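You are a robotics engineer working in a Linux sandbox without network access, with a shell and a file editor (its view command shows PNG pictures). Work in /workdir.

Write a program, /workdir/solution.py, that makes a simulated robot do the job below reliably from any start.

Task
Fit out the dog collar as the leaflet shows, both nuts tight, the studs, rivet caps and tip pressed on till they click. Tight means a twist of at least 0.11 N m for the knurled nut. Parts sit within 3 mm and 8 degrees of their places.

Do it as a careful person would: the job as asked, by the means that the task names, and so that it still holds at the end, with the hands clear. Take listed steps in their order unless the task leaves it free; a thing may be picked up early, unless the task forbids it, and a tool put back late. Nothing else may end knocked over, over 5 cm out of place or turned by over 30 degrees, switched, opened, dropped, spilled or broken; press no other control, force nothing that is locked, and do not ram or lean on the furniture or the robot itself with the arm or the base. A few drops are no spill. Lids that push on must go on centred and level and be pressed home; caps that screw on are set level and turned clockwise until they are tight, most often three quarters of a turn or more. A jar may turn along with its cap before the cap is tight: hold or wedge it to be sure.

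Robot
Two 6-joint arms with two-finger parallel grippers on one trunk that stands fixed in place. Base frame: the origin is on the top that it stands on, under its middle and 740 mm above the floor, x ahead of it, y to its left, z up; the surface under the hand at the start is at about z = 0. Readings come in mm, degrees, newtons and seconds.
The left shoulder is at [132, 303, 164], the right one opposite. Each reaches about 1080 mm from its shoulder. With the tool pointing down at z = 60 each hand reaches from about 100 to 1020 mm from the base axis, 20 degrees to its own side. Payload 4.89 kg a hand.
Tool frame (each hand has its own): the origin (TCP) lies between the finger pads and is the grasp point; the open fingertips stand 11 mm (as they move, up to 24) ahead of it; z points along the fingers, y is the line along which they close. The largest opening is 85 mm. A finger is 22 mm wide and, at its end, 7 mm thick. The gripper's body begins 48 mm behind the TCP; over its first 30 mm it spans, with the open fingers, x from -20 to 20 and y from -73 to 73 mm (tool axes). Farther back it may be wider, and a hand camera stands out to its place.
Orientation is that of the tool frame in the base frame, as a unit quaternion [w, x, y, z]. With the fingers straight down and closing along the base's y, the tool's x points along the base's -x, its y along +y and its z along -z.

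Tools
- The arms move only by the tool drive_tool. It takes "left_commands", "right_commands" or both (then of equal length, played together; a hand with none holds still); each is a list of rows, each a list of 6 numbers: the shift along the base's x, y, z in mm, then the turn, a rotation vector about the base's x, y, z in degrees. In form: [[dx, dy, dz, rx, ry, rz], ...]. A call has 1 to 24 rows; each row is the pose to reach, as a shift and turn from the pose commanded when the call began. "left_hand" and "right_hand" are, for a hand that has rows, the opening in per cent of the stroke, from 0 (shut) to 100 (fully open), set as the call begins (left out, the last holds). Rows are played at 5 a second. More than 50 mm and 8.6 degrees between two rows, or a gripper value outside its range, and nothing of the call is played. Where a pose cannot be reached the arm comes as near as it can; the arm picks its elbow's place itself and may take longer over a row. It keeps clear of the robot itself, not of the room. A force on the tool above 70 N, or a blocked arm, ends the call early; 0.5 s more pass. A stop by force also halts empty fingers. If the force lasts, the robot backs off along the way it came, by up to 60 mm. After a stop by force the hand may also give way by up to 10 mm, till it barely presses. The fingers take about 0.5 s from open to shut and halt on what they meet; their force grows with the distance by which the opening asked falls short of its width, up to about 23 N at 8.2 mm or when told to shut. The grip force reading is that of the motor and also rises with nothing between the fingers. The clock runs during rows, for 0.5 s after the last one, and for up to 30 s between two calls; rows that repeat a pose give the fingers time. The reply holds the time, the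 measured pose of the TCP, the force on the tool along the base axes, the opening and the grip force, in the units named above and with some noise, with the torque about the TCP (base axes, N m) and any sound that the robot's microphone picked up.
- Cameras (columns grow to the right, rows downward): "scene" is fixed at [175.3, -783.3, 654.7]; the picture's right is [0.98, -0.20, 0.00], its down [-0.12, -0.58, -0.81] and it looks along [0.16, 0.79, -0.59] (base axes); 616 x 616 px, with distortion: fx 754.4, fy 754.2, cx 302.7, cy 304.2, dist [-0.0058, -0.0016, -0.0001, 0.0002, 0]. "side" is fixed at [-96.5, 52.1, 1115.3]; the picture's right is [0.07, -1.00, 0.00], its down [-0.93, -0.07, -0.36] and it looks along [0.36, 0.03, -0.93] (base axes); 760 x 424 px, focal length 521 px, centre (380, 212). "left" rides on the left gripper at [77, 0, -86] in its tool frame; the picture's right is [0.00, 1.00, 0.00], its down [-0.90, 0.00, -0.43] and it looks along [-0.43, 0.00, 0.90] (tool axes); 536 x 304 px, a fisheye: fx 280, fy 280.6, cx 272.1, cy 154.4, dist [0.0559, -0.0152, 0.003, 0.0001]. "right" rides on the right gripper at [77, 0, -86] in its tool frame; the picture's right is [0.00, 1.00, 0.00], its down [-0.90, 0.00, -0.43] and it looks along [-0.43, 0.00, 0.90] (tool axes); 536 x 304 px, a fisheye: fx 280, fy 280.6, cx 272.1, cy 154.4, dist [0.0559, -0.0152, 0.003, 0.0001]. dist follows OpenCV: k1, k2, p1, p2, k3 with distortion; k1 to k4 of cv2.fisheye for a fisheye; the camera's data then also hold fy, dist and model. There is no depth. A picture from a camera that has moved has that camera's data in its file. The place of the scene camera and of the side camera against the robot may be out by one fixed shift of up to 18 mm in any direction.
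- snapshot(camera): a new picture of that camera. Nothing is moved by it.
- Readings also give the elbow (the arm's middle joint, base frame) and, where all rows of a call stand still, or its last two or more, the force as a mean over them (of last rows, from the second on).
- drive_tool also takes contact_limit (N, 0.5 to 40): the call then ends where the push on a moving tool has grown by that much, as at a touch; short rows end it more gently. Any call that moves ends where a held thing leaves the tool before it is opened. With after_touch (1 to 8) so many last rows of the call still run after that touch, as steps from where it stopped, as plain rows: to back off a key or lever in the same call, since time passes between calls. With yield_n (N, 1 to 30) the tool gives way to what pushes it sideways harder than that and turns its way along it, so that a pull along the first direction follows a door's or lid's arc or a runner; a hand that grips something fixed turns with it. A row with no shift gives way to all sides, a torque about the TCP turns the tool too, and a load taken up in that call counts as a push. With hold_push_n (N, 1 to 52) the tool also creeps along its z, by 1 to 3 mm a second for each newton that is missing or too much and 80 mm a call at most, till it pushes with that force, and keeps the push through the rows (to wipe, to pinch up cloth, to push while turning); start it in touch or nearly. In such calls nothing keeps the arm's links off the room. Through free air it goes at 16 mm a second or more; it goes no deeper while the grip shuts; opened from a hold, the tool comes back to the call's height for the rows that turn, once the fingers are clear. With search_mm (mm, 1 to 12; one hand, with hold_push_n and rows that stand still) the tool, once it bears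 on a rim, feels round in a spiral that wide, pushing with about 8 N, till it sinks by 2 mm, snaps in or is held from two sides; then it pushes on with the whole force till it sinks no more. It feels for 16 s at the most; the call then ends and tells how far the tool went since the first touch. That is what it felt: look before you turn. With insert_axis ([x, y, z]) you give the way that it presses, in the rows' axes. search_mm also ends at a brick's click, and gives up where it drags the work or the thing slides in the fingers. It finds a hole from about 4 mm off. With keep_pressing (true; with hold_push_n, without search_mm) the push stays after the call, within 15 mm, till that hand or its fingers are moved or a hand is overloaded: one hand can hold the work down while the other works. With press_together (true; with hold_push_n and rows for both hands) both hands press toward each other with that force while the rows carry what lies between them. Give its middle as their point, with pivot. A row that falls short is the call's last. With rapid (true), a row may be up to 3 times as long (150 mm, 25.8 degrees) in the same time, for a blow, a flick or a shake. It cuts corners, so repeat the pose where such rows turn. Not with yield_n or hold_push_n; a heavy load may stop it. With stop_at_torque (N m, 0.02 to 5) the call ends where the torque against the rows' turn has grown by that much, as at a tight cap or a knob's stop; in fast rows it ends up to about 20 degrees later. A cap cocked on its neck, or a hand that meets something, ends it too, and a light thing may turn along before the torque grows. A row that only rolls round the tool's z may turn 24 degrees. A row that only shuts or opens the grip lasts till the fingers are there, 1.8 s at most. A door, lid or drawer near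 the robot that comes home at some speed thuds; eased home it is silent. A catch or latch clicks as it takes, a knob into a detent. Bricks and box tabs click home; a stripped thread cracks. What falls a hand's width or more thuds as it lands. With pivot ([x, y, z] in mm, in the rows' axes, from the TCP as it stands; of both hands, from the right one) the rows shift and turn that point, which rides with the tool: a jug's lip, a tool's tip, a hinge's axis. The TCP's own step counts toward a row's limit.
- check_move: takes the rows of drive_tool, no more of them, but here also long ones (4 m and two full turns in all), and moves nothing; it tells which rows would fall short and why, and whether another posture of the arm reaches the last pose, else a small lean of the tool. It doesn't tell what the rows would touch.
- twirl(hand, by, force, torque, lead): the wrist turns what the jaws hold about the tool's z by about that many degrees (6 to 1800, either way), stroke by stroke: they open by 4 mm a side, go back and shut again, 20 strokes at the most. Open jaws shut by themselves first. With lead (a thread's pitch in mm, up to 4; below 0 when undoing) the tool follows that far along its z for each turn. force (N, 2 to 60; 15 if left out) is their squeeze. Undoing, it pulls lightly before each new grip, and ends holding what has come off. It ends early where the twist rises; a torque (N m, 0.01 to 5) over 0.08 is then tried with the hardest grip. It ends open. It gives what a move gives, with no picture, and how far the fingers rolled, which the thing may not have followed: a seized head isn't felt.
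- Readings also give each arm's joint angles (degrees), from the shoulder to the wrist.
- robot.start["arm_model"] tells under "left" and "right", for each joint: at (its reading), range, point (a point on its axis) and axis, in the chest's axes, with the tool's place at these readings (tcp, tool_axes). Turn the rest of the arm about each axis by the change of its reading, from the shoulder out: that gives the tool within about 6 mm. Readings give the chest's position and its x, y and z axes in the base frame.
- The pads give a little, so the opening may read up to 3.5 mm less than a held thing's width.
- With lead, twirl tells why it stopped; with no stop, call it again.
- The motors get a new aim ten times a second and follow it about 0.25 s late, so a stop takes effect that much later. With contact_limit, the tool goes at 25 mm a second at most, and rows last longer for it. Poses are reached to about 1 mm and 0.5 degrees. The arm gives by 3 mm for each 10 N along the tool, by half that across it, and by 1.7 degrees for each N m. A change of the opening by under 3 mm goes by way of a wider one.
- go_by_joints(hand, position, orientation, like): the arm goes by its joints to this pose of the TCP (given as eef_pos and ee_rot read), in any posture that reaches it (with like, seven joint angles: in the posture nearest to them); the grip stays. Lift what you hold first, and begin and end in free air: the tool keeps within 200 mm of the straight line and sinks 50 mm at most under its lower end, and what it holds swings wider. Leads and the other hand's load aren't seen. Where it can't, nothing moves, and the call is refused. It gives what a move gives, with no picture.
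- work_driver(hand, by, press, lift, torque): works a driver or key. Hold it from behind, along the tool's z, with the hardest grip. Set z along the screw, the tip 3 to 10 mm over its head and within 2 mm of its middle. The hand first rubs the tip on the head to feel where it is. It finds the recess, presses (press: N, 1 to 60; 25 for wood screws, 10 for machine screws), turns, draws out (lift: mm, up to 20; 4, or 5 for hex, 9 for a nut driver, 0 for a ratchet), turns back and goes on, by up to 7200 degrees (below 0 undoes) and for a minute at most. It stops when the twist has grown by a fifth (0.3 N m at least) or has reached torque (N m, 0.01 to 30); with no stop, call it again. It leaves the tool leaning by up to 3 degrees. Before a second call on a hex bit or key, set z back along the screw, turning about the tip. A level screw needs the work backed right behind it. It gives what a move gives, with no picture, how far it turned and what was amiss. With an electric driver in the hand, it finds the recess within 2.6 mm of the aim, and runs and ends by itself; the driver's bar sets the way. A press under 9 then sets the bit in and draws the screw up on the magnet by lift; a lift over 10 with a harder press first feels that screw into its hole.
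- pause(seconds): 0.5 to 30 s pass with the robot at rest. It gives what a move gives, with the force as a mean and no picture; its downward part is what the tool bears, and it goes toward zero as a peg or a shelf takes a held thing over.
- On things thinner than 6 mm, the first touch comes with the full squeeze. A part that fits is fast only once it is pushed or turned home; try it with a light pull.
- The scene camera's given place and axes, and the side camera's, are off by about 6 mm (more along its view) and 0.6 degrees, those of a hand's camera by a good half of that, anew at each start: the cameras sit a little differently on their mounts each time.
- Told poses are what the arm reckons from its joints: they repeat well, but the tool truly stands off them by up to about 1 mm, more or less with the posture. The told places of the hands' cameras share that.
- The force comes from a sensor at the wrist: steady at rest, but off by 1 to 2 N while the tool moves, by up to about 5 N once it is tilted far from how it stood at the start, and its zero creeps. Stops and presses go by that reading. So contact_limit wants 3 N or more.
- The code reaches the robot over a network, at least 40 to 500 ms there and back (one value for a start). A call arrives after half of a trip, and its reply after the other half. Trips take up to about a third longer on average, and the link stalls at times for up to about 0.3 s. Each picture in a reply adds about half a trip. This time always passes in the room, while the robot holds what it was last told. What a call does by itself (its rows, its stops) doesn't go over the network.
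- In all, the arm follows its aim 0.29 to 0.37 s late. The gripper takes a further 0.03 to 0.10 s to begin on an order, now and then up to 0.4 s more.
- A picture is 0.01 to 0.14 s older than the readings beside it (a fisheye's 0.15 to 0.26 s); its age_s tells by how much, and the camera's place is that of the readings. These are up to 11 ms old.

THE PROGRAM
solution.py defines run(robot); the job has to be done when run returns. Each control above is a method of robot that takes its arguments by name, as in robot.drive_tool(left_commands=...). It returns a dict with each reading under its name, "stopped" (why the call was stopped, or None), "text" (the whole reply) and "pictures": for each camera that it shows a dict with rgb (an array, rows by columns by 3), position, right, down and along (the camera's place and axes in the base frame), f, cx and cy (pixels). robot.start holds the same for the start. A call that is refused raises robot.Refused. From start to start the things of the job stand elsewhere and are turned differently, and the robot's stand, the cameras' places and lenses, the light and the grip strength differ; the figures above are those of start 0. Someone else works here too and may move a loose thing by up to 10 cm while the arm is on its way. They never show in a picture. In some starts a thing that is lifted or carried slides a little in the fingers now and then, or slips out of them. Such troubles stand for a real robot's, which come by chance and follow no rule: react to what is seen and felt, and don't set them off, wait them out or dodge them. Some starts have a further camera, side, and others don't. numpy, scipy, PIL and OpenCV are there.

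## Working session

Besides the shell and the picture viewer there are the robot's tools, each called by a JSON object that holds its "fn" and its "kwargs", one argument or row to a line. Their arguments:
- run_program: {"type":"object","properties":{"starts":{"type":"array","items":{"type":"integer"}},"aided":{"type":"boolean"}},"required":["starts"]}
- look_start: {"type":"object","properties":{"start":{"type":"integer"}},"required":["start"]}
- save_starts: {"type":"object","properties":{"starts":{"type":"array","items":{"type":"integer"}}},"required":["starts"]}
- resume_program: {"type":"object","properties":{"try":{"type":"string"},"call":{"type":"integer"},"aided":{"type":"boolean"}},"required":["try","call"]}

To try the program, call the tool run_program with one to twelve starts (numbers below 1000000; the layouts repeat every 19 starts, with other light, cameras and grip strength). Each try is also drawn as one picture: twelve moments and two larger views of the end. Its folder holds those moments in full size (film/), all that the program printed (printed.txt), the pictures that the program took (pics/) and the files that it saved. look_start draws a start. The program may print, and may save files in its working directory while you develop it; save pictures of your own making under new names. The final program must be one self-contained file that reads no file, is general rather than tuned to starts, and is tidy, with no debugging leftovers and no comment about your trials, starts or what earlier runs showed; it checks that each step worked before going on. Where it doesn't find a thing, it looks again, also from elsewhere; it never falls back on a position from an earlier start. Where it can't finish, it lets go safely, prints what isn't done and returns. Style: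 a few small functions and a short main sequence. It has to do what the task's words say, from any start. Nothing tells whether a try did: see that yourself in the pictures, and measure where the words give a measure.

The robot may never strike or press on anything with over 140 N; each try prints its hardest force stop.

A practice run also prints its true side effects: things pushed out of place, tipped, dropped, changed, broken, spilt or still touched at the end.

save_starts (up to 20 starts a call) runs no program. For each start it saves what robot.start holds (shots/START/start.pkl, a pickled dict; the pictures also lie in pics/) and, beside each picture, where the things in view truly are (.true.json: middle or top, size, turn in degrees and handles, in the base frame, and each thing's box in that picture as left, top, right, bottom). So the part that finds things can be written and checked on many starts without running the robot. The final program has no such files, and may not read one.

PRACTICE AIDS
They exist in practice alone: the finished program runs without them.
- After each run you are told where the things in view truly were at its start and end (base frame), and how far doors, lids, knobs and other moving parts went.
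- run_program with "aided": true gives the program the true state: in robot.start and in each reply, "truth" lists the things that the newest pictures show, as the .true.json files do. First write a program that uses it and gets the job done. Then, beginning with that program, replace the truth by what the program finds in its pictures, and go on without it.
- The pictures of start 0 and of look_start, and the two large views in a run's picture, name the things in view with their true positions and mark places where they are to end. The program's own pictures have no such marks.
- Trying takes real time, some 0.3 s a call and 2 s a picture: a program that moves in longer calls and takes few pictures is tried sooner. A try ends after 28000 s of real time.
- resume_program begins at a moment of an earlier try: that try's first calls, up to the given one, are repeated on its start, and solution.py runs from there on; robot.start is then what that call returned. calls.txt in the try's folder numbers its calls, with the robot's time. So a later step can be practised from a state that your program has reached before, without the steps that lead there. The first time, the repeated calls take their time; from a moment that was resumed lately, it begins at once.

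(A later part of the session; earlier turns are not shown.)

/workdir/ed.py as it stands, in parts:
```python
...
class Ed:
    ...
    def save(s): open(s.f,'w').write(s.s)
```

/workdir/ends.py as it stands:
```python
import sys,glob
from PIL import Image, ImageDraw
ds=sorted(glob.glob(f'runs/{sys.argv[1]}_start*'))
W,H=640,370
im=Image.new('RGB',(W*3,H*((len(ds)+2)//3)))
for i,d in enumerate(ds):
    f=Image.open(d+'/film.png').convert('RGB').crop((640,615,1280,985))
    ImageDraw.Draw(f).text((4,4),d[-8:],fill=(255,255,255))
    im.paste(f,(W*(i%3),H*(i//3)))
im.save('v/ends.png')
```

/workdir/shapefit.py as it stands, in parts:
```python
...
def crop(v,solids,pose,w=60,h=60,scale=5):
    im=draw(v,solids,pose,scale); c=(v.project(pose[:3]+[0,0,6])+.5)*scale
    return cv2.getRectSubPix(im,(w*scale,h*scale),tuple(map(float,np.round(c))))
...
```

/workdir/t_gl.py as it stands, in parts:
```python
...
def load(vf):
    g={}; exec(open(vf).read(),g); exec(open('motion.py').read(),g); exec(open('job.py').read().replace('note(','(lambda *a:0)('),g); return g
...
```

{"fn": "run_program", "kwargs": {
  "starts": [295,296,297,298,299,300,301,302,303,304,305,306]
}}

```text
start 295: the program ran to its end; ended at 826 s after 462 calls; force stops 0; side effects: none; picture: runs/046_start295/film.png
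truly, at the start (base frame, mm): buckle middle [244.0, 197.0, 16.0], turned -77.0 degrees; lead ring middle [258.0, 135.0, 16.0], turned -77.0 degrees; cover tab middle [303.0, 65.0, 16.0], turned -77.0 degrees; name plate middle [248.0, 53.0, 15.0], turned -77.0 degrees; knurled nut middle [446.0, 282.0, 5.0], turned -27.0 degrees; rivet cap middle [509.0, -55.0, 5.0], turned 30.0 degrees; knurled nut middle [471.0, -62.0, 5.0], turned 64.0 degrees; rivet cap middle [301.0, -197.0, 5.0], turned -62.0 degrees; stone stud middle [333.0, -93.0, 7.0], turned -73.0 degrees; cone stud middle [302.0, -151.0, 9.0], turned -7.0 degrees; stone stud middle [126.0, -162.0, 7.0], turned -140.0 degrees; stone stud middle [142.0, 97.0, 7.0], turned -41.0 degrees; cone stud middle [257.0, -254.0, 9.0], turned 59.0 degrees; stone stud middle [161.0, -96.0, 7.0], turned 159.0 degrees; strap tip middle [274.0, -51.0, 5.0], turned 138.0 degrees; leaflet middle [602.0, -353.0, 133.0], turned -95.0 degrees
truly, at the end (base frame, mm): buckle middle [396.0, 189.0, 20.0], turned -90.0 degrees; lead ring middle [396.0, 79.0, 20.0], turned -90.0 degrees; cover tab middle [396.0, 133.0, 25.0], turned -90.0 degrees; name plate middle [396.0, -81.0, 19.0], turned -90.0 degrees; knurled nut middle [395.0, 111.0, 33.0], turned 93.0 degrees; rivet cap middle [395.0, -112.0, 25.0], turned 119.0 degrees; knurled nut middle [395.0, 155.0, 33.0], turned -172.0 degrees; rivet cap middle [395.0, -48.0, 25.0], turned 27.0 degrees; stone stud middle [395.0, 45.0, 24.0], turned 16.0 degrees; cone stud middle [395.0, 13.0, 26.0], turned 10.0 degrees; stone stud middle [395.0, -19.0, 24.0], turned -50.0 degrees; stone stud middle [395.0, -141.0, 24.0], turned 49.0 degrees; cone stud middle [395.0, -173.0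, 26.0], turned 113.0 degrees; stone stud middle [395.0, -205.0, 24.0], turned -111.0 degrees; strap tip middle [395.0, -304.0, 18.0], turned -91.0 degrees; collar strap middle [395.0, -52.0, 22.0], turned -90.0 degrees

start 296: the program ran to its end; ended at 1032 s after 772 calls; force stops 0; side effects: none; picture: runs/046_start296/film.png
truly, at the start (base frame, mm): buckle middle [244.0, 258.0, 16.0], turned -87.0 degrees; lead ring middle [247.0, 194.0, 16.0], turned -87.0 degrees; cover tab middle [279.0, 118.0, 16.0], turned -87.0 degrees; name plate middle [223.0, 115.0, 15.0], turned -87.0 degrees; knurled nut middle [501.0, 173.0, 5.0], turned -89.0 degrees; rivet cap middle [467.0, -131.0, 5.0], turned -153.0 degrees; knurled nut middle [336.0, 77.0, 5.0], turned -116.0 degrees; rivet cap middle [297.0, -23.0, 5.0], turned -107.0 degrees; stone stud middle [242.0, -83.0, 7.0], turned 30.0 degrees; cone stud middle [276.0, -151.0, 9.0], turned -103.0 degrees; stone stud middle [100.0, -167.0, 7.0], turned -11.0 degrees; stone stud middle [207.0, -233.0, 7.0], turned -143.0 degrees; cone stud middle [278.0, -89.0, 9.0], turned -140.0 degrees; stone stud middle [190.0, -336.0, 7.0], turned -62.0 degrees; strap tip middle [256.0, -197.0, 5.0], turned 87.0 degrees; leaflet middle [602.0, -306.0, 133.0], turned -91.0 degrees
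truly, at the end (base frame, mm): buckle middle [396.0, 239.0, 20.0], turned -90.0 degrees; lead ring middle [396.0, 129.0, 20.0], turned -90.0 degrees; cover tab middle [395.0, 183.0, 25.0], turned -90.0 degrees; name plate middle [395.0, -31.0, 19.0], turned -90.0 degrees; knurled nut middle [395.0, 161.0, 33.0], turned 28.0 degrees; rivet cap middle [395.0, 2.0, 25.0], turned -64.0 degrees; knurled nut middle [395.0, 205.0, 33.0], turned 3.0 degrees; rivet cap middle [395.0, -62.0, 25.0], turned -17.0 degrees; stone stud middle [395.0, -155.0, 24.0], turned 121.0 degrees; cone stud middle [395.0, 63.0, 26.0], turned -14.0 degrees; stone stud middle [395.0, -91.0, 24.0], turned 49.0 degrees; stone stud middle [395.0, 31.0, 24.0], turned -53.0 degrees; cone stud middle [395.0, -123.0, 26.0], turned -51.0 degrees; stone stud middle [395.0, 95.0, 24.0], turned -31.0 degrees; strap tip middle [395.0, -254.0, 20.0], turned -89.0 degrees; collar strap middle [395.0, -2.0, 22.0], turned -90.0 degrees

start 297: the program ran to its end; ended at 1114 s after 738 calls; force stops 0; side effects: none; picture: runs/046_start297/film.png
truly, at the start (base frame, mm): buckle middle [171.0, 179.0, 16.0], turned -67.0 degrees; lead ring middle [196.0, 120.0, 16.0], turned -67.0 degrees; cover tab middle [252.0, 60.0, 16.0], turned -67.0 degrees; name plate middle [200.0, 38.0, 15.0], turned -67.0 degrees; knurled nut middle [250.0, 296.0, 5.0], turned 92.0 degrees; rivet cap middle [478.0, -44.0, 5.0], turned 105.0 degrees; knurled nut middle [492.0, 181.0, 5.0], turned 79.0 degrees; rivet cap middle [286.0, -74.0, 5.0], turned -39.0 degrees; stone stud middle [324.0, 2.0, 7.0], turned 169.0 degrees; cone stud middle [162.0, -198.0, 9.0], turned 8.0 degrees; stone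 stud middle [271.0, -116.0, 7.0], turned -154.0 degrees; stone stud middle [468.0, -264.0, 7.0], turned 131.0 degrees; cone stud middle [363.0, -323.0, 9.0], turned 176.0 degrees; stone stud middle [478.0, 17.0, 7.0], turned -6.0 degrees; strap tip middle [174.0, -74.0, 5.0], turned -174.0 degrees; leaflet middle [618.0, -333.0, 133.0], turned -87.0 degrees
truly, at the end (base frame, mm): buckle middle [395.0, 238.0, 20.0], turned -90.0 degrees; lead ring middle [394.0, 128.0, 20.0], turned -90.0 degrees; cover tab middle [395.0, 183.0, 25.0], turned -90.0 degrees; name plate middle [395.0, -31.0, 19.0], turned -90.0 degrees; knurled nut middle [395.0, 160.0, 33.0], turned -154.0 degrees; rivet cap middle [395.0, 1.0, 25.0], turned -161.0 degrees; knurled nut middle [395.0, 204.0, 33.0], turned -166.0 degrees; rivet cap middle [395.0, -63.0, 25.0], turned 51.0 degrees; stone stud middle [395.0, -156.0, 24.0], turned -101.0 degrees; cone stud middle [395.0, -124.0, 26.0], turned 98.0 degrees; stone stud middle [395.0, 30.0, 24.0], turned -111.0 degrees; stone stud middle [395.0, -92.0, 24.0], turned -111.0 degrees; cone stud middle [395.0, 62.0, 26.0], turned -95.0 degrees; stone stud middle [395.0, 94.0, 24.0], turned 69.0 degrees; strap tip middle [395.0, -255.0, 18.0], turned -90.0 degrees; collar strap middle [395.0, -3.0, 22.0], turned -90.0 degrees

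start 298: the program ran to its end; ended at 942 s after 470 calls; force stops 0; side effects: none; picture: runs/046_start298/film.png
truly, at the start (base frame, mm): buckle middle [161.0, 285.0, 16.0], turned -95.0 degrees; lead ring middle [155.0, 221.0, 16.0], turned -95.0 degrees; cover tab middle [176.0, 141.0, 16.0], turned -95.0 degrees; name plate middle [120.0, 147.0, 15.0], turned -95.0 degrees; knurled nut middle [353.0, 84.0, 5.0], turned 143.0 degrees; rivet cap middle [392.0, 293.0, 5.0], turned -87.0 degrees; knurled nut middle [382.0, 202.0, 5.0], turned -7.0 degrees; rivet cap middle [227.0, 408.0, 5.0], turned -75.0 degrees; stone stud middle [83.0, -19.0, 7.0], turned 144.0 degrees; cone stud middle [403.0, 36.0, 9.0], turned 9.0 degrees; stone stud middle [183.0, -84.0, 7.0], turned -31.0 degrees; stone stud middle [403.0, 112.0, 7.0], turned -126.0 degrees; cone stud middle [59.0, 147.0, 9.0], turned -114.0 degrees; stone stud middle [166.0, 29.0, 7.0], turned 41.0 degrees; strap tip middle [190.0, -24.0, 5.0], turned -20.0 degrees; pattern card middle [494.0, 620.0, 76.0], turned -90.0 degrees
truly, at the end (base frame, mm): buckle middle [295.0, 289.0, 20.0], turned -90.0 degrees; lead ring middle [295.0, 179.0, 20.0], turned -90.0 degrees; cover tab middle [295.0, 233.0, 25.0], turned -90.0 degrees; name plate middle [295.0, 19.0, 19.0], turned -90.0 degrees; knurled nut middle [295.0, 210.0, 33.0], turned -100.0 degrees; rivet cap middle [295.0, 51.0, 25.0], turned 3.0 degrees; knurled nut middle [296.0, 254.0, 33.0], turned 112.0 degrees; rivet cap middle [295.0, -13.0, 25.0], turned 45.0 degrees; stone stud middle [295.0, 144.0, 24.0], turned 100.0 degrees; cone stud middle [295.0, -74.0, 26.0], turned 100.0 degrees; stone stud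 middle [295.0, -42.0, 24.0], turned 59.0 degrees; stone stud middle [295.0, 80.0, 24.0], turned -36.0 degrees; cone stud middle [295.0, 112.0, 26.0], turned -24.0 degrees; stone stud middle [295.0, -106.0, 24.0], turned 150.0 degrees; strap tip middle [294.0, -204.0, 19.0], turned -91.0 degrees; collar strap middle [295.0, 47.0, 22.0], turned -90.0 degrees

start 299: the program ran to its end; ended at 1140 s after 652 calls; force stops 0; side effects: none; picture: runs/046_start299/film.png
truly, at the start (base frame, mm): buckle middle [205.0, 144.0, 16.0], turned -121.0 degrees; lead ring middle [171.0, 89.0, 16.0], turned -121.0 degrees; cover tab middle [154.0, 8.0, 16.0], turned -121.0 degrees; name plate middle [107.0, 37.0, 15.0], turned -121.0 degrees; knurled nut middle [405.0, 115.0, 5.0], turned -149.0 degrees; rivet cap middle [210.0, -123.0, 5.0], turned 151.0 degrees; knurled nut middle [448.0, 97.0, 5.0], turned -129.0 degrees; rivet cap middle [128.0, -196.0, 5.0], turned 100.0 degrees; stone stud middle [410.0, 5.0, 7.0], turned 159.0 degrees; cone stud middle [274.0, -107.0, 9.0], turned -66.0 degrees; stone stud middle [198.0, -89.0, 7.0], turned -26.0 degrees; stone stud middle [13.0, -117.0, 7.0], turned -119.0 degrees; cone stud middle [421.0, -45.0, 9.0], turned -159.0 degrees; stone stud middle [249.0, -162.0, 7.0], turned -77.0 degrees; strap tip middle [329.0, -388.0, 5.0], turned 48.0 degrees; leaflet middle [535.0, -313.0, 133.0], turned -95.0 degrees
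truly, at the end (base frame, mm): buckle middle [346.0, 239.0, 20.0], turned -90.0 degrees; lead ring middle [346.0, 129.0, 20.0], turned -90.0 degrees; cover tab middle [345.0, 183.0, 25.0], turned -91.0 degrees; name plate middle [345.0, -29.0, 19.0], turned -90.0 degrees; knurled nut middle [345.0, 161.0, 33.0], turned -36.0 degrees; rivet cap middle [345.0, 2.0, 25.0], turned -119.0 degrees; knurled nut middle [346.0, 205.0, 33.0], turned -15.0 degrees; rivet cap middle [345.0, -62.0, 25.0], turned -169.0 degrees; stone stud middle [345.0, 95.0, 24.0], turned -111.0 degrees; cone stud middle [345.0, -123.0, 26.0], turned 23.0 degrees; stone stud middle [345.0, 31.0, 24.0], turned 65.0 degrees; stone stud middle [345.0, -91.0, 24.0], turned -29.0 degrees; cone stud middle [345.0, 63.0, 26.0], turned -69.0 degrees; stone stud middle [345.0, -155.0, 24.0], turned 14.0 degrees; strap tip middle [344.0, -253.0, 19.0], turned -91.0 degrees; collar strap middle [345.0, -2.0, 22.0], turned -90.0 degrees

start 300: the program ran to its end; ended at 841 s after 655 calls; force stops 0; side effects: none; picture: runs/046_start300/film.png
truly, at the start (base frame, mm): buckle middle [277.0, 79.0, 16.0], turned -89.0 degrees; lead ring middle [278.0, 15.0, 16.0], turned -89.0 degrees; cover tab middle [307.0, -62.0, 16.0], turned -89.0 degrees; name plate middle [251.0, -63.0, 15.0], turned -89.0 degrees; knurled nut middle [407.0, 201.0, 5.0], turned 83.0 degrees; rivet cap middle [196.0, 62.0, 5.0], turned -123.0 degrees; knurled nut middle [254.0, 190.0, 5.0], turned 119.0 degrees; rivet cap middle [136.0, -147.0, 5.0], turned 140.0 degrees; stone stud middle [298.0, -360.0, 7.0], turned 156.0 degrees; cone stud middle [244.0, -226.0, 9.0], turned 2.0 degrees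; stone stud middle [222.0, -273.0, 7.0], turned -119.0 degrees; stone stud middle [177.0, -403.0, 7.0], turned -95.0 degrees; cone stud middle [156.0, -46.0, 9.0], turned -78.0 degrees; stone stud middle [293.0, -215.0, 7.0], turned -87.0 degrees; strap tip middle [111.0, -301.0, 5.0], turned -106.0 degrees; leaflet middle [582.0, -478.0, 133.0], turned -90.0 degrees
truly, at the end (base frame, mm): buckle middle [395.0, 88.0, 20.0], turned -90.0 degrees; lead ring middle [396.0, -22.0, 20.0], turned -89.0 degrees; cover tab middle [395.0, 33.0, 25.0], turned -90.0 degrees; name plate middle [395.0, -181.0, 19.0], turned -90.0 degrees; knurled nut middle [395.0, 54.0, 33.0], turned -161.0 degrees; rivet cap middle [395.0, -213.0, 25.0], turned -33.0 degrees; knurled nut middle [395.0, 10.0, 33.0], turned -124.0 degrees; rivet cap middle [395.0, -149.0, 25.0], turned -130.0 degrees; stone stud middle [395.0, -56.0, 24.0], turned -114.0 degrees; cone stud middle [395.0, -274.0, 26.0], turned 92.0 degrees; stone stud middle [395.0, -242.0, 24.0], turned -29.0 degrees; stone stud middle [395.0, -120.0, 24.0], turned -7.0 degrees; cone stud middle [395.0, -88.0, 26.0], turned -75.0 degrees; stone stud middle [395.0, -306.0, 24.0], turned 3.0 degrees; strap tip middle [395.0, -404.0, 19.0], turned -90.0 degrees; parts rest middle [278.0, -3.0, 7.0], turned -89.0 degrees

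start 301: the program ran to its end; ended at 1031 s after 520 calls; force stops 0; side effects: none; picture: runs/046_start301/film.png
truly, at the start (base frame, mm): buckle middle [270.0, 222.0, 16.0], turned -90.0 degrees; lead ring middle [270.0, 158.0, 16.0], turned -90.0 degrees; cover tab middle [298.0, 80.0, 16.0], turned -90.0 degrees; name plate middle [242.0, 80.0, 15.0], turned -90.0 degrees; knurled nut middle [480.0, 6.0, 5.0], turned -31.0 degrees; rivet cap middle [114.0, 66.0, 5.0], turned -3.0 degrees; knurled nut middle [492.0, -124.0, 5.0], turned 74.0 degrees; rivet cap middle [474.0, 80.0, 5.0], turned 35.0 degrees; stone stud middle [480.0, -196.0, 7.0], turned 125.0 degrees; cone stud middle [521.0, 80.0, 9.0], turned 67.0 degrees; stone stud middle [177.0, -106.0, 7.0], turned 161.0 degrees; stone stud middle [237.0, -86.0, 7.0], turned 47.0 degrees; cone stud middle [253.0, -257.0, 9.0], turned 55.0 degrees; stone stud middle [134.0, -127.0, 7.0], turned 136.0 degrees; strap tip middle [322.0, -388.0, 5.0], turned 73.0 degrees; leaflet middle [623.0, -309.0, 133.0], turned -92.0 degrees
truly, at the end (base frame, mm): buckle middle [396.0, 188.0, 20.0], turned -90.0 degrees; lead ring middle [395.0, 77.0, 20.0], turned -90.0 degrees; cover tab middle [395.0, 132.0, 25.0], turned -91.0 degrees; name plate middle [395.0, -81.0, 19.0], turned -90.0 degrees; knurled nut middle [395.0, 154.0, 33.0], turned 76.0 degrees; rivet cap middle [395.0, -113.0, 25.0], turned 103.0 degrees; knurled nut middle [395.0, 110.0, 33.0], turned 180.0 degrees; rivet cap middle [395.0, -49.0, 25.0], turned 124.0 degrees; stone stud middle [395.0, -206.0, 24.0], turned -145.0 degrees; cone stud middle [395.0, 12.0, 26.0], turned 157.0 degrees; stone stud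 middle [395.0, -142.0, 24.0], turned -109.0 degrees; stone stud middle [395.0, -20.0, 24.0], turned 136.0 degrees; cone stud middle [395.0, -174.0, 26.0], turned 145.0 degrees; stone stud middle [395.0, 44.0, 24.0], turned -134.0 degrees; strap tip middle [394.0, -305.0, 19.0], turned -89.0 degrees; collar strap middle [395.0, -53.0, 22.0], turned -90.0 degrees

start 302: the program ran to its end; ended at 1159 s after 611 calls; force stops 0; side effects: none; picture: runs/046_start302/film.png
truly, at the start (base frame, mm): buckle middle [275.0, 202.0, 16.0], turned -90.0 degrees; lead ring middle [275.0, 138.0, 16.0], turned -90.0 degrees; cover tab middle [303.0, 60.0, 16.0], turned -90.0 degrees; name plate middle [247.0, 60.0, 15.0], turned -90.0 degrees; knurled nut middle [506.0, 239.0, 5.0], turned 171.0 degrees; rivet cap middle [463.0, 46.0, 5.0], turned 88.0 degrees; knurled nut middle [472.0, 184.0, 5.0], turned -136.0 degrees; rivet cap middle [273.0, -173.0, 5.0], turned -168.0 degrees; stone stud middle [481.0, 112.0, 7.0], turned 105.0 degrees; cone stud middle [152.0, 86.0, 9.0], turned -153.0 degrees; stone stud middle [297.0, -263.0, 7.0], turned -57.0 degrees; stone stud middle [134.0, -57.0, 7.0], turned -48.0 degrees; cone stud middle [221.0, -206.0, 9.0], turned -42.0 degrees; stone stud middle [307.0, -37.0, 7.0], turned -134.0 degrees; strap tip middle [296.0, -88.0, 5.0], turned -16.0 degrees; leaflet middle [604.0, -397.0, 133.0], turned -90.0 degrees
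truly, at the end (base frame, mm): buckle middle [396.0, 189.0, 20.0], turned -90.0 degrees; lead ring middle [396.0, 79.0, 20.0], turned -90.0 degrees; cover tab middle [395.0, 133.0, 25.0], turned -90.0 degrees; name plate middle [395.0, -79.0, 19.0], turned -90.0 degrees; knurled nut middle [395.0, 111.0, 33.0], turned -82.0 degrees; rivet cap middle [395.0, -48.0, 25.0], turned 178.0 degrees; knurled nut middle [396.0, 155.0, 33.0], turned -61.0 degrees; rivet cap middle [395.0, -112.0, 25.0], turned -78.0 degrees; stone stud middle [395.0, -205.0, 24.0], turned -165.0 degrees; cone stud middle [395.0, -173.0, 26.0], turned -66.0 degrees; stone stud middle [395.0, -19.0, 24.0], turned 33.0 degrees; stone stud middle [395.0, -141.0, 24.0], turned 27.0 degrees; cone stud middle [395.0, 13.0, 26.0], turned 48.0 degrees; stone stud middle [395.0, 45.0, 24.0], turned -44.0 degrees; strap tip middle [394.0, -303.0, 19.0], turned -91.0 degrees; collar strap middle [395.0, -52.0, 22.0], turned -90.0 degrees

start 303: the program ran to its end; ended at 1262 s after 1047 calls; force stops 0; side effects: none; picture: runs/046_start303/film.png
truly, at the start (base frame, mm): buckle middle [185.0, 363.0, 16.0], turned -97.0 degrees; lead ring middle [178.0, 299.0, 16.0], turned -97.0 degrees; cover tab middle [197.0, 219.0, 16.0], turned -97.0 degrees; name plate middle [141.0, 225.0, 15.0], turned -97.0 degrees; knurled nut middle [80.0, 234.0, 5.0], turned 26.0 degrees; rivet cap middle [191.0, 58.0, 5.0], turned -169.0 degrees; knurled nut middle [147.0, 133.0, 5.0], turned 22.0 degrees; rivet cap middle [73.0, 135.0, 5.0], turned 49.0 degrees; stone stud middle [413.0, 118.0, 7.0], turned -10.0 degrees; cone stud middle [224.0, -327.0, 9.0], turned -80.0 degrees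; stone stud middle [219.0, 10.0, 7.0], turned 155.0 degrees; stone stud middle [257.0, -283.0, 7.0], turned -56.0 degrees; cone stud middle [198.0, -100.0, 9.0], turned 54.0 degrees; stone stud middle [113.0, -183.0, 7.0], turned 101.0 degrees; strap tip middle [164.0, 16.0, 5.0], turned 93.0 degrees; leaflet middle [518.0, -184.0, 133.0], turned -90.0 degrees
truly, at the end (base frame, mm): buckle middle [295.0, 339.0, 20.0], turned -90.0 degrees; lead ring middle [296.0, 229.0, 20.0], turned -89.0 degrees; cover tab middle [295.0, 283.0, 25.0], turned -90.0 degrees; name plate middle [295.0, 71.0, 19.0], turned -90.0 degrees; knurled nut middle [295.0, 306.0, 33.0], turned 141.0 degrees; rivet cap middle [295.0, 103.0, 25.0], turned -77.0 degrees; knurled nut middle [295.0, 262.0, 33.0], turned 134.0 degrees; rivet cap middle [295.0, 39.0, 25.0], turned 139.0 degrees; stone stud middle [295.0, 196.0, 24.0], turned 77.0 degrees; cone stud middle [295.0, 164.0, 26.0], turned -75.0 degrees; stone stud middle [295.0, 132.0, 24.0], turned -114.0 degrees; stone stud middle [295.0, 10.0, 24.0], turned 34.0 degrees; cone stud middle [295.0, -22.0, 26.0], turned 144.0 degrees; stone stud middle [295.0, -54.0, 24.0], turned -168.0 degrees; strap tip middle [295.0, -153.0, 18.0], turned -90.0 degrees; collar strap middle [295.0, 98.0, 22.0], turned -90.0 degrees

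start 304: the program ran to its end; ended at 870 s after 467 calls; force stops 0; side effects: none; picture: runs/046_start304/film.png
truly, at the start (base frame, mm): buckle middle [200.0, 323.0, 16.0], turned -85.0 degrees; lead ring middle [206.0, 259.0, 16.0], turned -85.0 degrees; cover tab middle [241.0, 184.0, 16.0], turned -85.0 degrees; name plate middle [186.0, 179.0, 15.0], turned -85.0 degrees; knurled nut middle [276.0, 66.0, 5.0], turned 92.0 degrees; rivet cap middle [260.0, 31.0, 5.0], turned 140.0 degrees; knurled nut middle [432.0, 84.0, 5.0], turned 30.0 degrees; rivet cap middle [53.0, 77.0, 5.0], turned -59.0 degrees; stone stud middle [200.0, -2.0, 7.0], turned 117.0 degrees; cone stud middle [407.0, 168.0, 9.0], turned -3.0 degrees; stone stud middle [221.0, -41.0, 7.0], turned 162.0 degrees; stone stud middle [461.0, 15.0, 7.0], turned 129.0 degrees; cone stud middle [418.0, 0.0, 9.0], turned 152.0 degrees; stone stud middle [161.0, -303.0, 7.0], turned -46.0 degrees; strap tip middle [248.0, -104.0, 5.0], turned -149.0 degrees; pattern card middle [544.0, 620.0, 76.0], turned -90.0 degrees
truly, at the end (base frame, mm): buckle middle [346.0, 289.0, 20.0], turned -90.0 degrees; lead ring middle [345.0, 179.0, 20.0], turned -90.0 degrees; cover tab middle [346.0, 234.0, 25.0], turned -90.0 degrees; name plate middle [346.0, 21.0, 19.0], turned -90.0 degrees; knurled nut middle [345.0, 211.0, 33.0], turned -161.0 degrees; rivet cap middle [345.0, -12.0, 25.0], turned -130.0 degrees; knurled nut middle [345.0, 255.0, 33.0], turned 127.0 degrees; rivet cap middle [345.0, 52.0, 25.0], turned 107.0 degrees; stone stud middle [345.0, -105.0, 24.0], turned -154.0 degrees; cone stud middle [345.0, 113.0, 26.0], turned 86.0 degrees; stone stud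 middle [345.0, -41.0, 24.0], turned -107.0 degrees; stone stud middle [345.0, 81.0, 24.0], turned -141.0 degrees; cone stud middle [345.0, -73.0, 26.0], turned -118.0 degrees; stone stud middle [345.0, 145.0, 24.0], turned -2.0 degrees; strap tip middle [345.0, -203.0, 19.0], turned -90.0 degrees; collar strap middle [345.0, 48.0, 22.0], turned -90.0 degrees

start 305: the program ran to its end; ended at 906 s after 500 calls; force stops 0; side effects: none; picture: runs/046_start305/film.png
truly, at the start (base frame, mm): buckle middle [178.0, 252.0, 16.0], turned -83.0 degrees; lead ring middle [185.0, 188.0, 16.0], turned -83.0 degrees; cover tab middle [222.0, 114.0, 16.0], turned -83.0 degrees; name plate middle [167.0, 107.0, 15.0], turned -83.0 degrees; knurled nut middle [409.0, 20.0, 5.0], turned -71.0 degrees; rivet cap middle [467.0, 152.0, 5.0], turned 19.0 degrees; knurled nut middle [280.0, 38.0, 5.0], turned -177.0 degrees; rivet cap middle [434.0, 192.0, 5.0], turned 159.0 degrees; stone stud middle [277.0, -6.0, 7.0], turned 71.0 degrees; cone stud middle [183.0, -62.0, 9.0], turned 38.0 degrees; stone stud middle [227.0, -139.0, 7.0], turned -173.0 degrees; stone stud middle [467.0, 19.0, 7.0], turned 36.0 degrees; cone stud middle [152.0, -292.0, 9.0], turned -23.0 degrees; stone stud middle [397.0, -81.0, 7.0], turned 162.0 degrees; strap tip middle [262.0, -320.0, 5.0], turned 1.0 degrees; leaflet middle [533.0, -274.0, 133.0], turned -89.0 degrees
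truly, at the end (base frame, mm): buckle middle [346.0, 289.0, 20.0], turned -90.0 degrees; lead ring middle [345.0, 179.0, 20.0], turned -91.0 degrees; cover tab middle [346.0, 234.0, 25.0], turned -90.0 degrees; name plate middle [345.0, 21.0, 19.0], turned -90.0 degrees; knurled nut middle [345.0, 255.0, 33.0], turned 40.0 degrees; rivet cap middle [345.0, 52.0, 25.0], turned 109.0 degrees; knurled nut middle [345.0, 211.0, 33.0], turned -67.0 degrees; rivet cap middle [345.0, -12.0, 25.0], turned -111.0 degrees; stone stud middle [345.0, 145.0, 24.0], turned -131.0 degrees; cone stud middle [345.0, 113.0, 26.0], turned 128.0 degrees; stone stud middle [345.0, -41.0, 24.0], turned -83.0 degrees; stone stud middle [345.0, 81.0, 24.0], turned 126.0 degrees; cone stud middle [345.0, -73.0, 26.0], turned 22.0 degrees; stone stud middle [345.0, -105.0, 24.0], turned -108.0 degrees; strap tip middle [344.0, -203.0, 19.0], turned -90.0 degrees; collar strap middle [345.0, 48.0, 22.0], turned -90.0 degrees

start 306: the program ran to its end; ended at 861 s after 674 calls; force stops 0; side effects: none; picture: runs/046_start306/film.png
truly, at the start (base frame, mm): buckle middle [280.0, 205.0, 16.0], turned -105.0 degrees; lead ring middle [263.0, 143.0, 16.0], turned -105.0 degrees; cover tab middle [269.0, 61.0, 16.0], turned -105.0 degrees; name plate middle [215.0, 75.0, 15.0], turned -105.0 degrees; knurled nut middle [516.0, 44.0, 5.0], turned 174.0 degrees; rivet cap middle [495.0, -77.0, 5.0], turned 171.0 degrees; knurled nut middle [311.0, -66.0, 5.0], turned 137.0 degrees; rivet cap middle [317.0, -139.0, 5.0], turned -93.0 degrees; stone stud middle [497.0, -10.0, 7.0], turned 116.0 degrees; cone stud middle [255.0, -124.0, 9.0], turned 169.0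 degrees; stone stud middle [296.0, -430.0, 7.0], turned -58.0 degrees; stone stud middle [220.0, -31.0, 7.0], turned 95.0 degrees; cone stud middle [253.0, -55.0, 9.0], turned -44.0 degrees; stone stud middle [171.0, -360.0, 7.0], turned 15.0 degrees; strap tip middle [323.0, -37.0, 5.0], turned -149.0 degrees; leaflet middle [567.0, -381.0, 133.0], turned -89.0 degrees
truly, at the end (base frame, mm): buckle middle [395.0, 188.0, 20.0], turned -90.0 degrees; lead ring middle [395.0, 78.0, 20.0], turned -90.0 degrees; cover tab middle [395.0, 131.0, 25.0], turned -90.0 degrees; name plate middle [395.0, -80.0, 19.0], turned -90.0 degrees; knurled nut middle [395.0, 110.0, 33.0], turned -68.0 degrees; rivet cap middle [395.0, -49.0, 25.0], turned -100.0 degrees; knurled nut middle [395.0, 154.0, 33.0], turned 120.0 degrees; rivet cap middle [395.0, -113.0, 25.0], turned -4.0 degrees; stone stud middle [395.0, -206.0, 24.0], turned -155.0 degrees; cone stud middle [395.0, 12.0, 26.0], turned -101.0 degrees; stone stud middle [395.0, -142.0, 24.0], turned 32.0 degrees; stone stud middle [395.0, -20.0, 24.0], turned -156.0 degrees; cone stud middle [395.0, -174.0, 26.0], turned 46.0 degrees; stone stud middle [395.0, 44.0, 24.0], turned 89.0 degrees; strap tip middle [394.0, -305.0, 19.0], turned -91.0 degrees; collar strap middle [395.0, -53.0, 22.0], turned -90.0 degrees
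```

```bash
cd /workdir; for d in runs/046_start*; do echo "$d: [$(cat $d/printed.txt | head -3)] pics=$(grep -c snapshot $d/calls.txt)"; done; python3 ends.py 046; cmp solution.py runs/046_start306/solution.py && echo same; cat debug.py | head -70
```

```text
runs/046_start295: [] pics=82
runs/046_start296: [] pics=122
runs/046_start297: [] pics=109
runs/046_start298: [] pics=81
runs/046_start299: [] pics=93
runs/046_start300: [] pics=86
runs/046_start301: [] pics=80
runs/046_start302: [] pics=126
runs/046_start303: [] pics=85
runs/046_start304: [] pics=81
runs/046_start305: [] pics=91
runs/046_start306: [] pics=91
same


import pickle as _pk, time as _tm, traceback as _tb
def note(*a):
    def f(x):
        if isinstance(x, (np.ndarray, list, tuple)) and len(x) and isinstance(np.ravel(x)[0], (float, np.floating)): return np.round(np.array(x, float), 2).tolist()
        return round(float(x), 2) if isinstance(x, (float, np.floating)) else x
    print(*map(f, a), file=open('log.txt', 'a'))
class _Rec:
    def __init__(s, robot):
        s.robot = robot; s.start = robot.start; s.Refused = robot.Refused; s.n = 0; s.pics = 0; s.truth = None
        s.f = open('rec.pkl', 'wb'); s.keep('start', {}, robot.start)
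    def keep(s, name, kw, r):
        r = dict(r); r['pictures'] = {k: {**p, 'rgb': cv2.imencode('.png', p['rgb'])[1]} for k, p in (r.get('pictures') or {}).items()}
        _pk.dump((name, kw, r), s.f); s.f.flush()
    def __getattr__(s, name):
        def call(**kw):
            r = getattr(s.robot, name)(**kw); s.n += 1; s.keep(name, kw, r)
            if r.get('truth'): s.truth = r['truth']
            side = 'left' if any(k.startswith('left') for k in kw) or 'left' in kw.values() else 'right'
            if name == 'snapshot': s.pics += 1; note(f'  #{s.n} picture {s.pics - 1}'); return r
            extra = ' / '.join(l for l in r['text'].split('\n') if l.strip() and not l.startswith(('clock', 'left_', 'right_', 'chest', 'left joints', 'right joints', 'head pan')))
            if name == 'check_move': s.why = extra; return r
            j = r[side + '_joint angles']; rows = kw.get(side + '_commands', [])
            note(f'  #{s.n} {r["clock"]} {name if name != "drive_tool" else len(rows)} {side[0]}', r[side + '_eef_pos'], round((j[6] - j[0]) * (1 if side == 'left' else -1)), 'F', r[side + '_force'], 'Mz', r[side + '_moment'][2], 'w', r[side + '_width'], r[side + '_grasp_force'], extra[:130])
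            return r
        return call
_run = run
def run(robot):
    global REC
    REC = _Rec(robot); t = _tm.time()
    try: _run(REC)
    except Exception: note(_tb.format_exc()); print(_tb.format_exc()[-600:])
    print('real', round(_tm.time() - t), 'from', _tm.strftime('%H:%M:%S', _tm.gmtime(t)))
def true(p):
    T = REC.truth or []
    if not T: return ''
    t = min(T, key=lambda t: np.hypot(*(np.array(t['centre'][:2]) - p[:2])) + 3 * (t['name'] in ('collar strap', 'cover tab', 'name plate')))
    return f"TRUE {t['name']} {t['centre']} yaw {t['yaw']} tilt {t['tilt']} {t['foot_top_z']}" if np.hypot(*(np.array(t['centre'][:2]) - p[:2])) < 20 else 'TRUE none'
def dropped(bench, kind):
    bench.hand.look(); T = list(REC.truth or []); T += REC.robot.snapshot(camera="scene").get("truth") or []
    T = [t for t in T if t['name'].split()[-1] == kind.name.split()[-1]]
    t = min(T, key=lambda t: apart(t['centre'], bench.hand.pose)) if T else dict(centre=[0, 0, 0], tilt=-1)
    note("DROPPED", kind.name, bench.hand.pose[:3], t['centre'], "tilt", t['tilt'], "uv", bench.along(np.array(t['centre']))[:2].round())
```

View /workdir/v/ends.png

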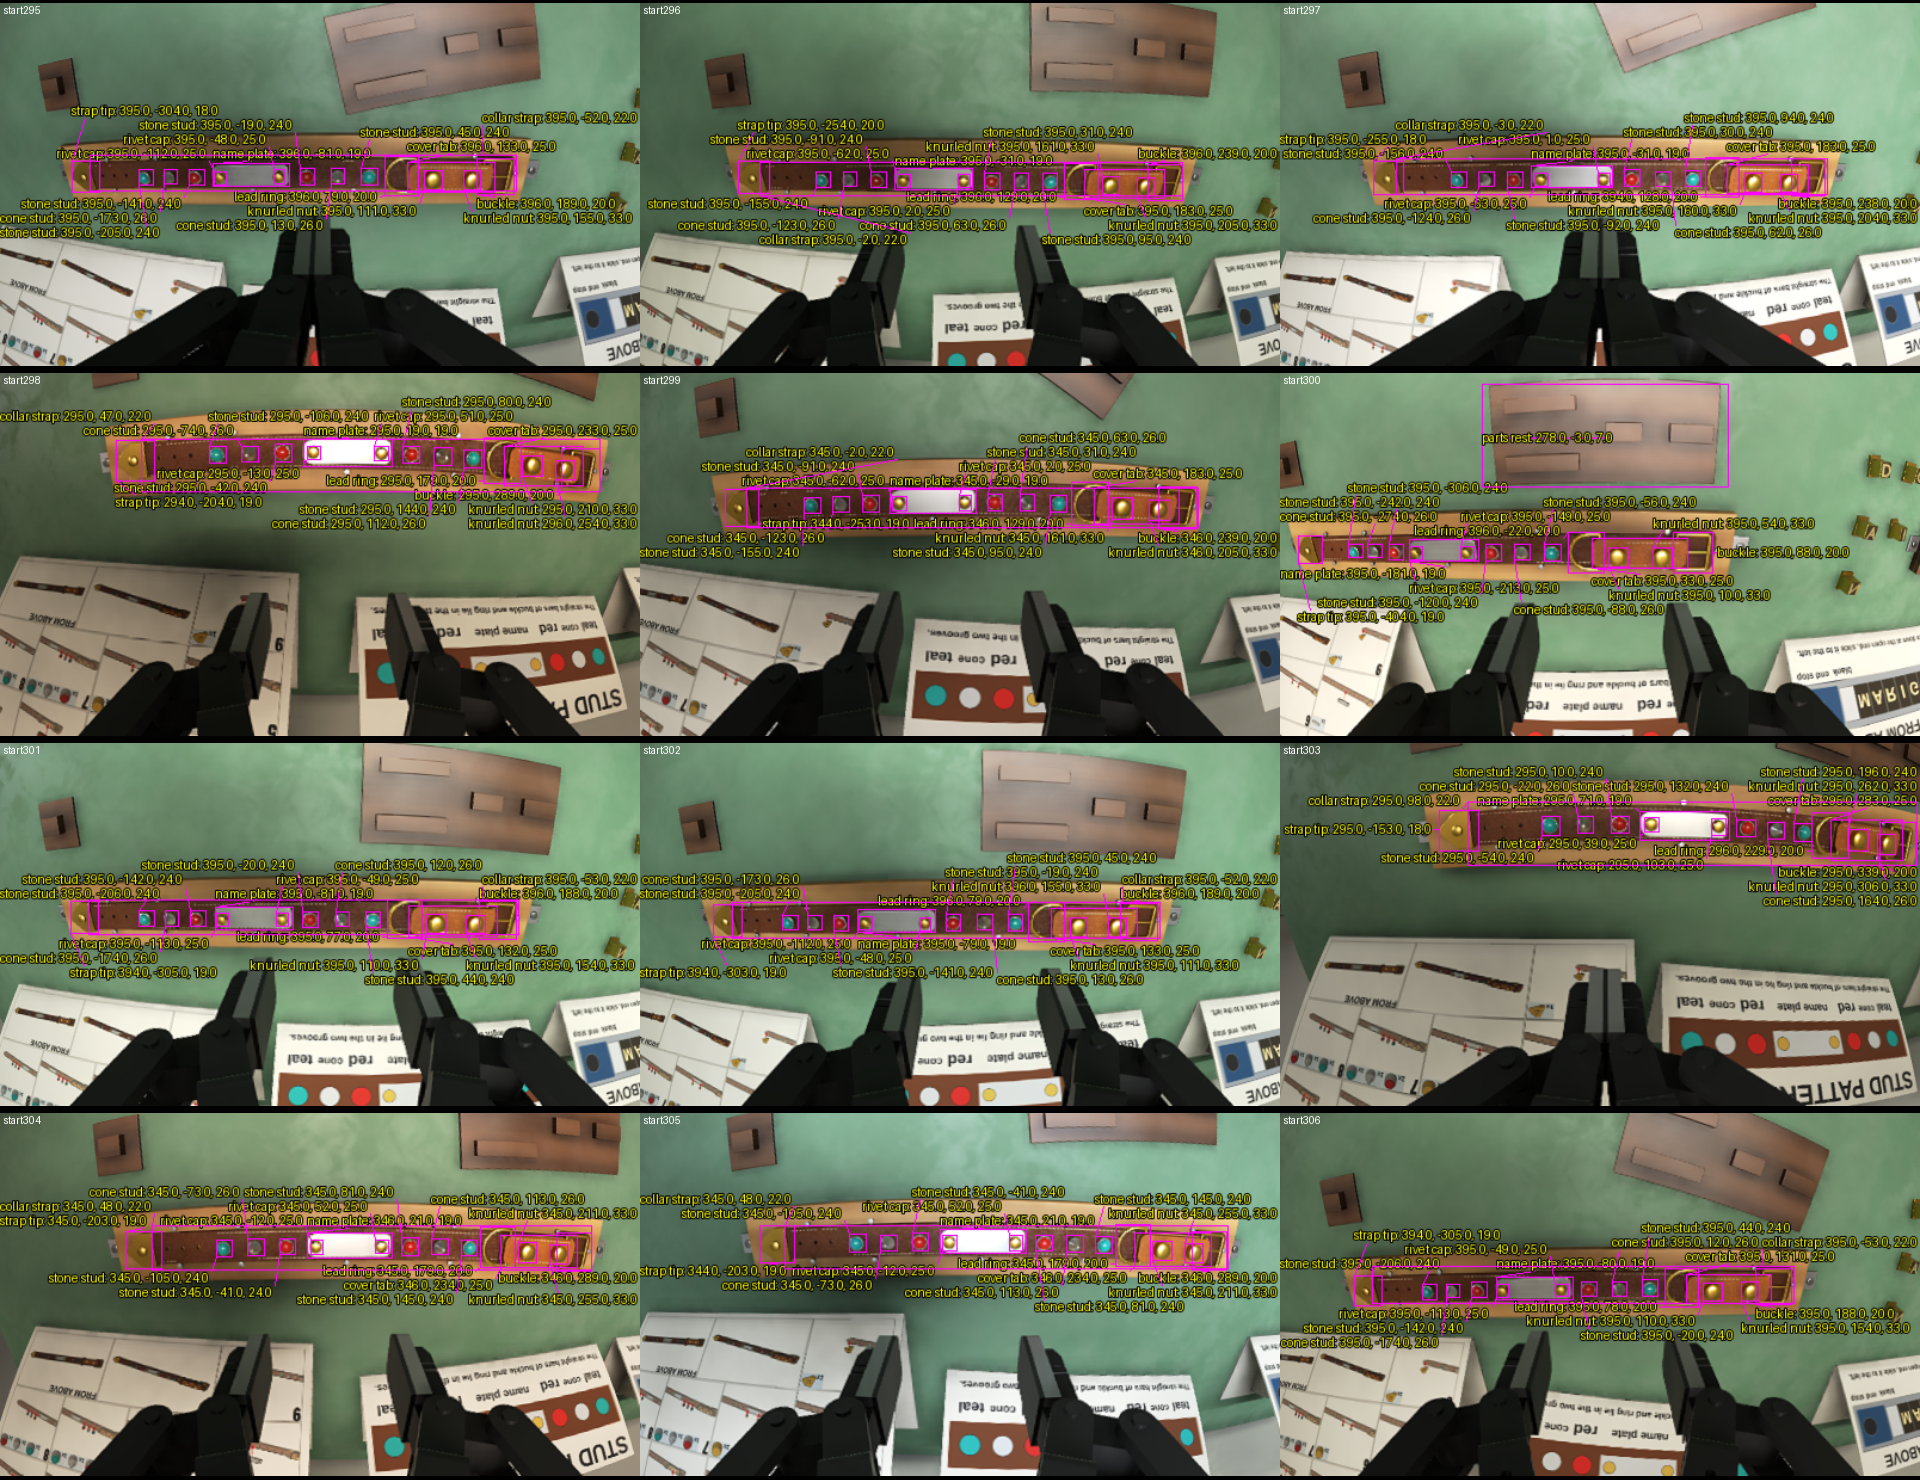

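```bash
cd /workdir && ls runs/046_start296/pics | sed -n 9,14p; cat runs/046_start296/pics/$(ls runs/046_start296/pics | grep json | sed -n 30p) | head -c 600; echo; cat > retries.py <<'E'
import sys,glob,json,re
import numpy as np
from scipy.spatial.transform import Rotation
for d in sorted(glob.glob('runs/045_start*')+glob.glob('runs/046_start*')):
    fs=[f for f in sorted(glob.glob(d+'/pics/*_right.json')) if not f.endswith('true.json')][1:]
    calls=[l.split() for l in open(d+'/calls.txt')]
    gaps=[];n=0
    for c in calls:
        if c[3]=='snapshot': gaps.append(n); n=0
        elif c[3]=='drive_tool': n+=1
    out=[]
    for f,g in zip(fs,gaps):
        j=json.load(open(f)); p=np.array(j['position']); A=np.c_[j['right'],j['down'],j['along']]
        C=np.array([[0,1,0],[-.9,0,-.43],[-.43,0,.9]]).T
        T=A@np.linalg.inv(C); tcp=p-T@np.array([77,0,-86])
        out.append((f.split('/')[-1].split('_')[0],tcp,g))
    ev=[]
    for i in range(14,len(out)):
        if out[i][1][2]>225 and out[i-1][1][2]<225:
            ev.append(f"pic {out[i-1][0]} at {out[i-1][1].round().astype(int).tolist()} +{out[i][2]} moves")
    print(d[-3:],len(out),'; '.join(ev))
E
python3 retries.py
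```

```text
006_right.json
006_right.png
009_right.json
009_right.png
011_right.json
011_right.png
{"position": [258.1, 79.9, 205.9], "right": [-0.0003, 1.0, 0.0054], "down": [0.9021, -0.002, 0.4316], "along": [0.4316, 0.0049, -0.9021], "f": 280.0, "cx": 272.1, "cy": 154.4, "fy": 280.6, "dist": [0.0559, -0.0152, 0.003, 0.0001], "model": "fisheye", "age_s": 0.183}
283 109 pic 122 at [474, 183, 53] +5 moves; pic 553 at [309, -38, 53] +5 moves
284 84 pic 642 at [266, -283, 54] +1 moves
285 80 pic 463 at [201, -2, 54] +1 moves
286 77 
287 90 pic 643 at [496, -11, 54] +1 moves
288 82 pic 201 at [310, 51, 53] +5 moves
289 83 
290 89 
291 90 
292 85 
293 82 
294 82 
295 82 pic 371 at [258, -254, 53] +1 moves
296 122 pic 339 at [241, -82, 53] +1 moves; pic 675 at [394, -122, 91] +1 moves; pic 754 at [291, 132, 66] +1 moves; pic 766 at [241, -81, 53] +1 moves
297 109 pic 051 at [171, 180, 61] +5 moves; pic 437 at [271, -115, 54] +1 moves; pic 470 at [467, -264, 53] +5 moves
298 81 pic 470 at [167, 29, 53] +5 moves
299 93 pic 656 at [330, -389, 53] +5 moves
300 86 pic 536 at [157, -45, 53] +1 moves
301 80 
302 126 pic 123 at [474, 184, 53] +1 moves; pic 388 at [152, 85, 53] +1 moves; pic 504 at [519, -201, 53] +8 moves; pic 552 at [529, -208, 53] +7 moves
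303 85 pic 459 at [234, -323, 54] +4 moves
304 81 pic 120 at [432, 86, 53] +1 moves
305 91 pic 346 at [277, -6, 53] +5 moves
306 91 pic 216 at [517, 44, 53] +1 moves; pic 688 at [324, -31, 51] +6 moves
```

```bash
cd /workdir && cat > retries2.py <<'E'
import glob,json
import numpy as np
from PIL import Image, ImageDraw
ev=[('045_start283',122),('045_start283',553),('045_start288',201),('046_start297',51),('046_start297',470),('046_start298',470),('046_start299',656),('046_start302',504),('046_start302',552),('046_start303',459),('046_start305',346),('046_start306',688)]
C=np.array([[0,1,0],[-.9,0,-.43],[-.43,0,.9]]).T
def tcp(f):
    j=json.load(open(f)); A=np.c_[j['right'],j['down'],j['along']]
    return np.array(j['position'])-A@np.linalg.inv(C)@np.array([77,0,-86])
W,H=300,200
im=Image.new('RGB',(W*6,H*6))
for k,(d,n) in enumerate(ev):
    fs=[f for f in sorted(glob.glob(f'runs/{d}/pics/*_right.json'),key=lambda f:int(f.split('/')[-1].split('_')[0]))]
    i=[int(f.split('/')[-1].split('_')[0]) for f in fs].index(n)
    later=[f for f in fs[i+1:] if tcp(f)[2]<130]
    for c,f in enumerate([fs[i]]+later[:2]):
        p=Image.open(f[:-4]+'png').convert('RGB').crop((122,50,422,250))
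        ImageDraw.Draw(p).text((3,3),f"{d[-3:]} #{f.split('/')[-1][:4]} {tcp(f).round().astype(int).tolist()}",fill=(255,255,0))
        im.paste(p,(W*(c+3*(k%2)),H*(k//2)))
im.save('v/retries.png')
E
python3 retries2.py
```

```text
(no output)
```

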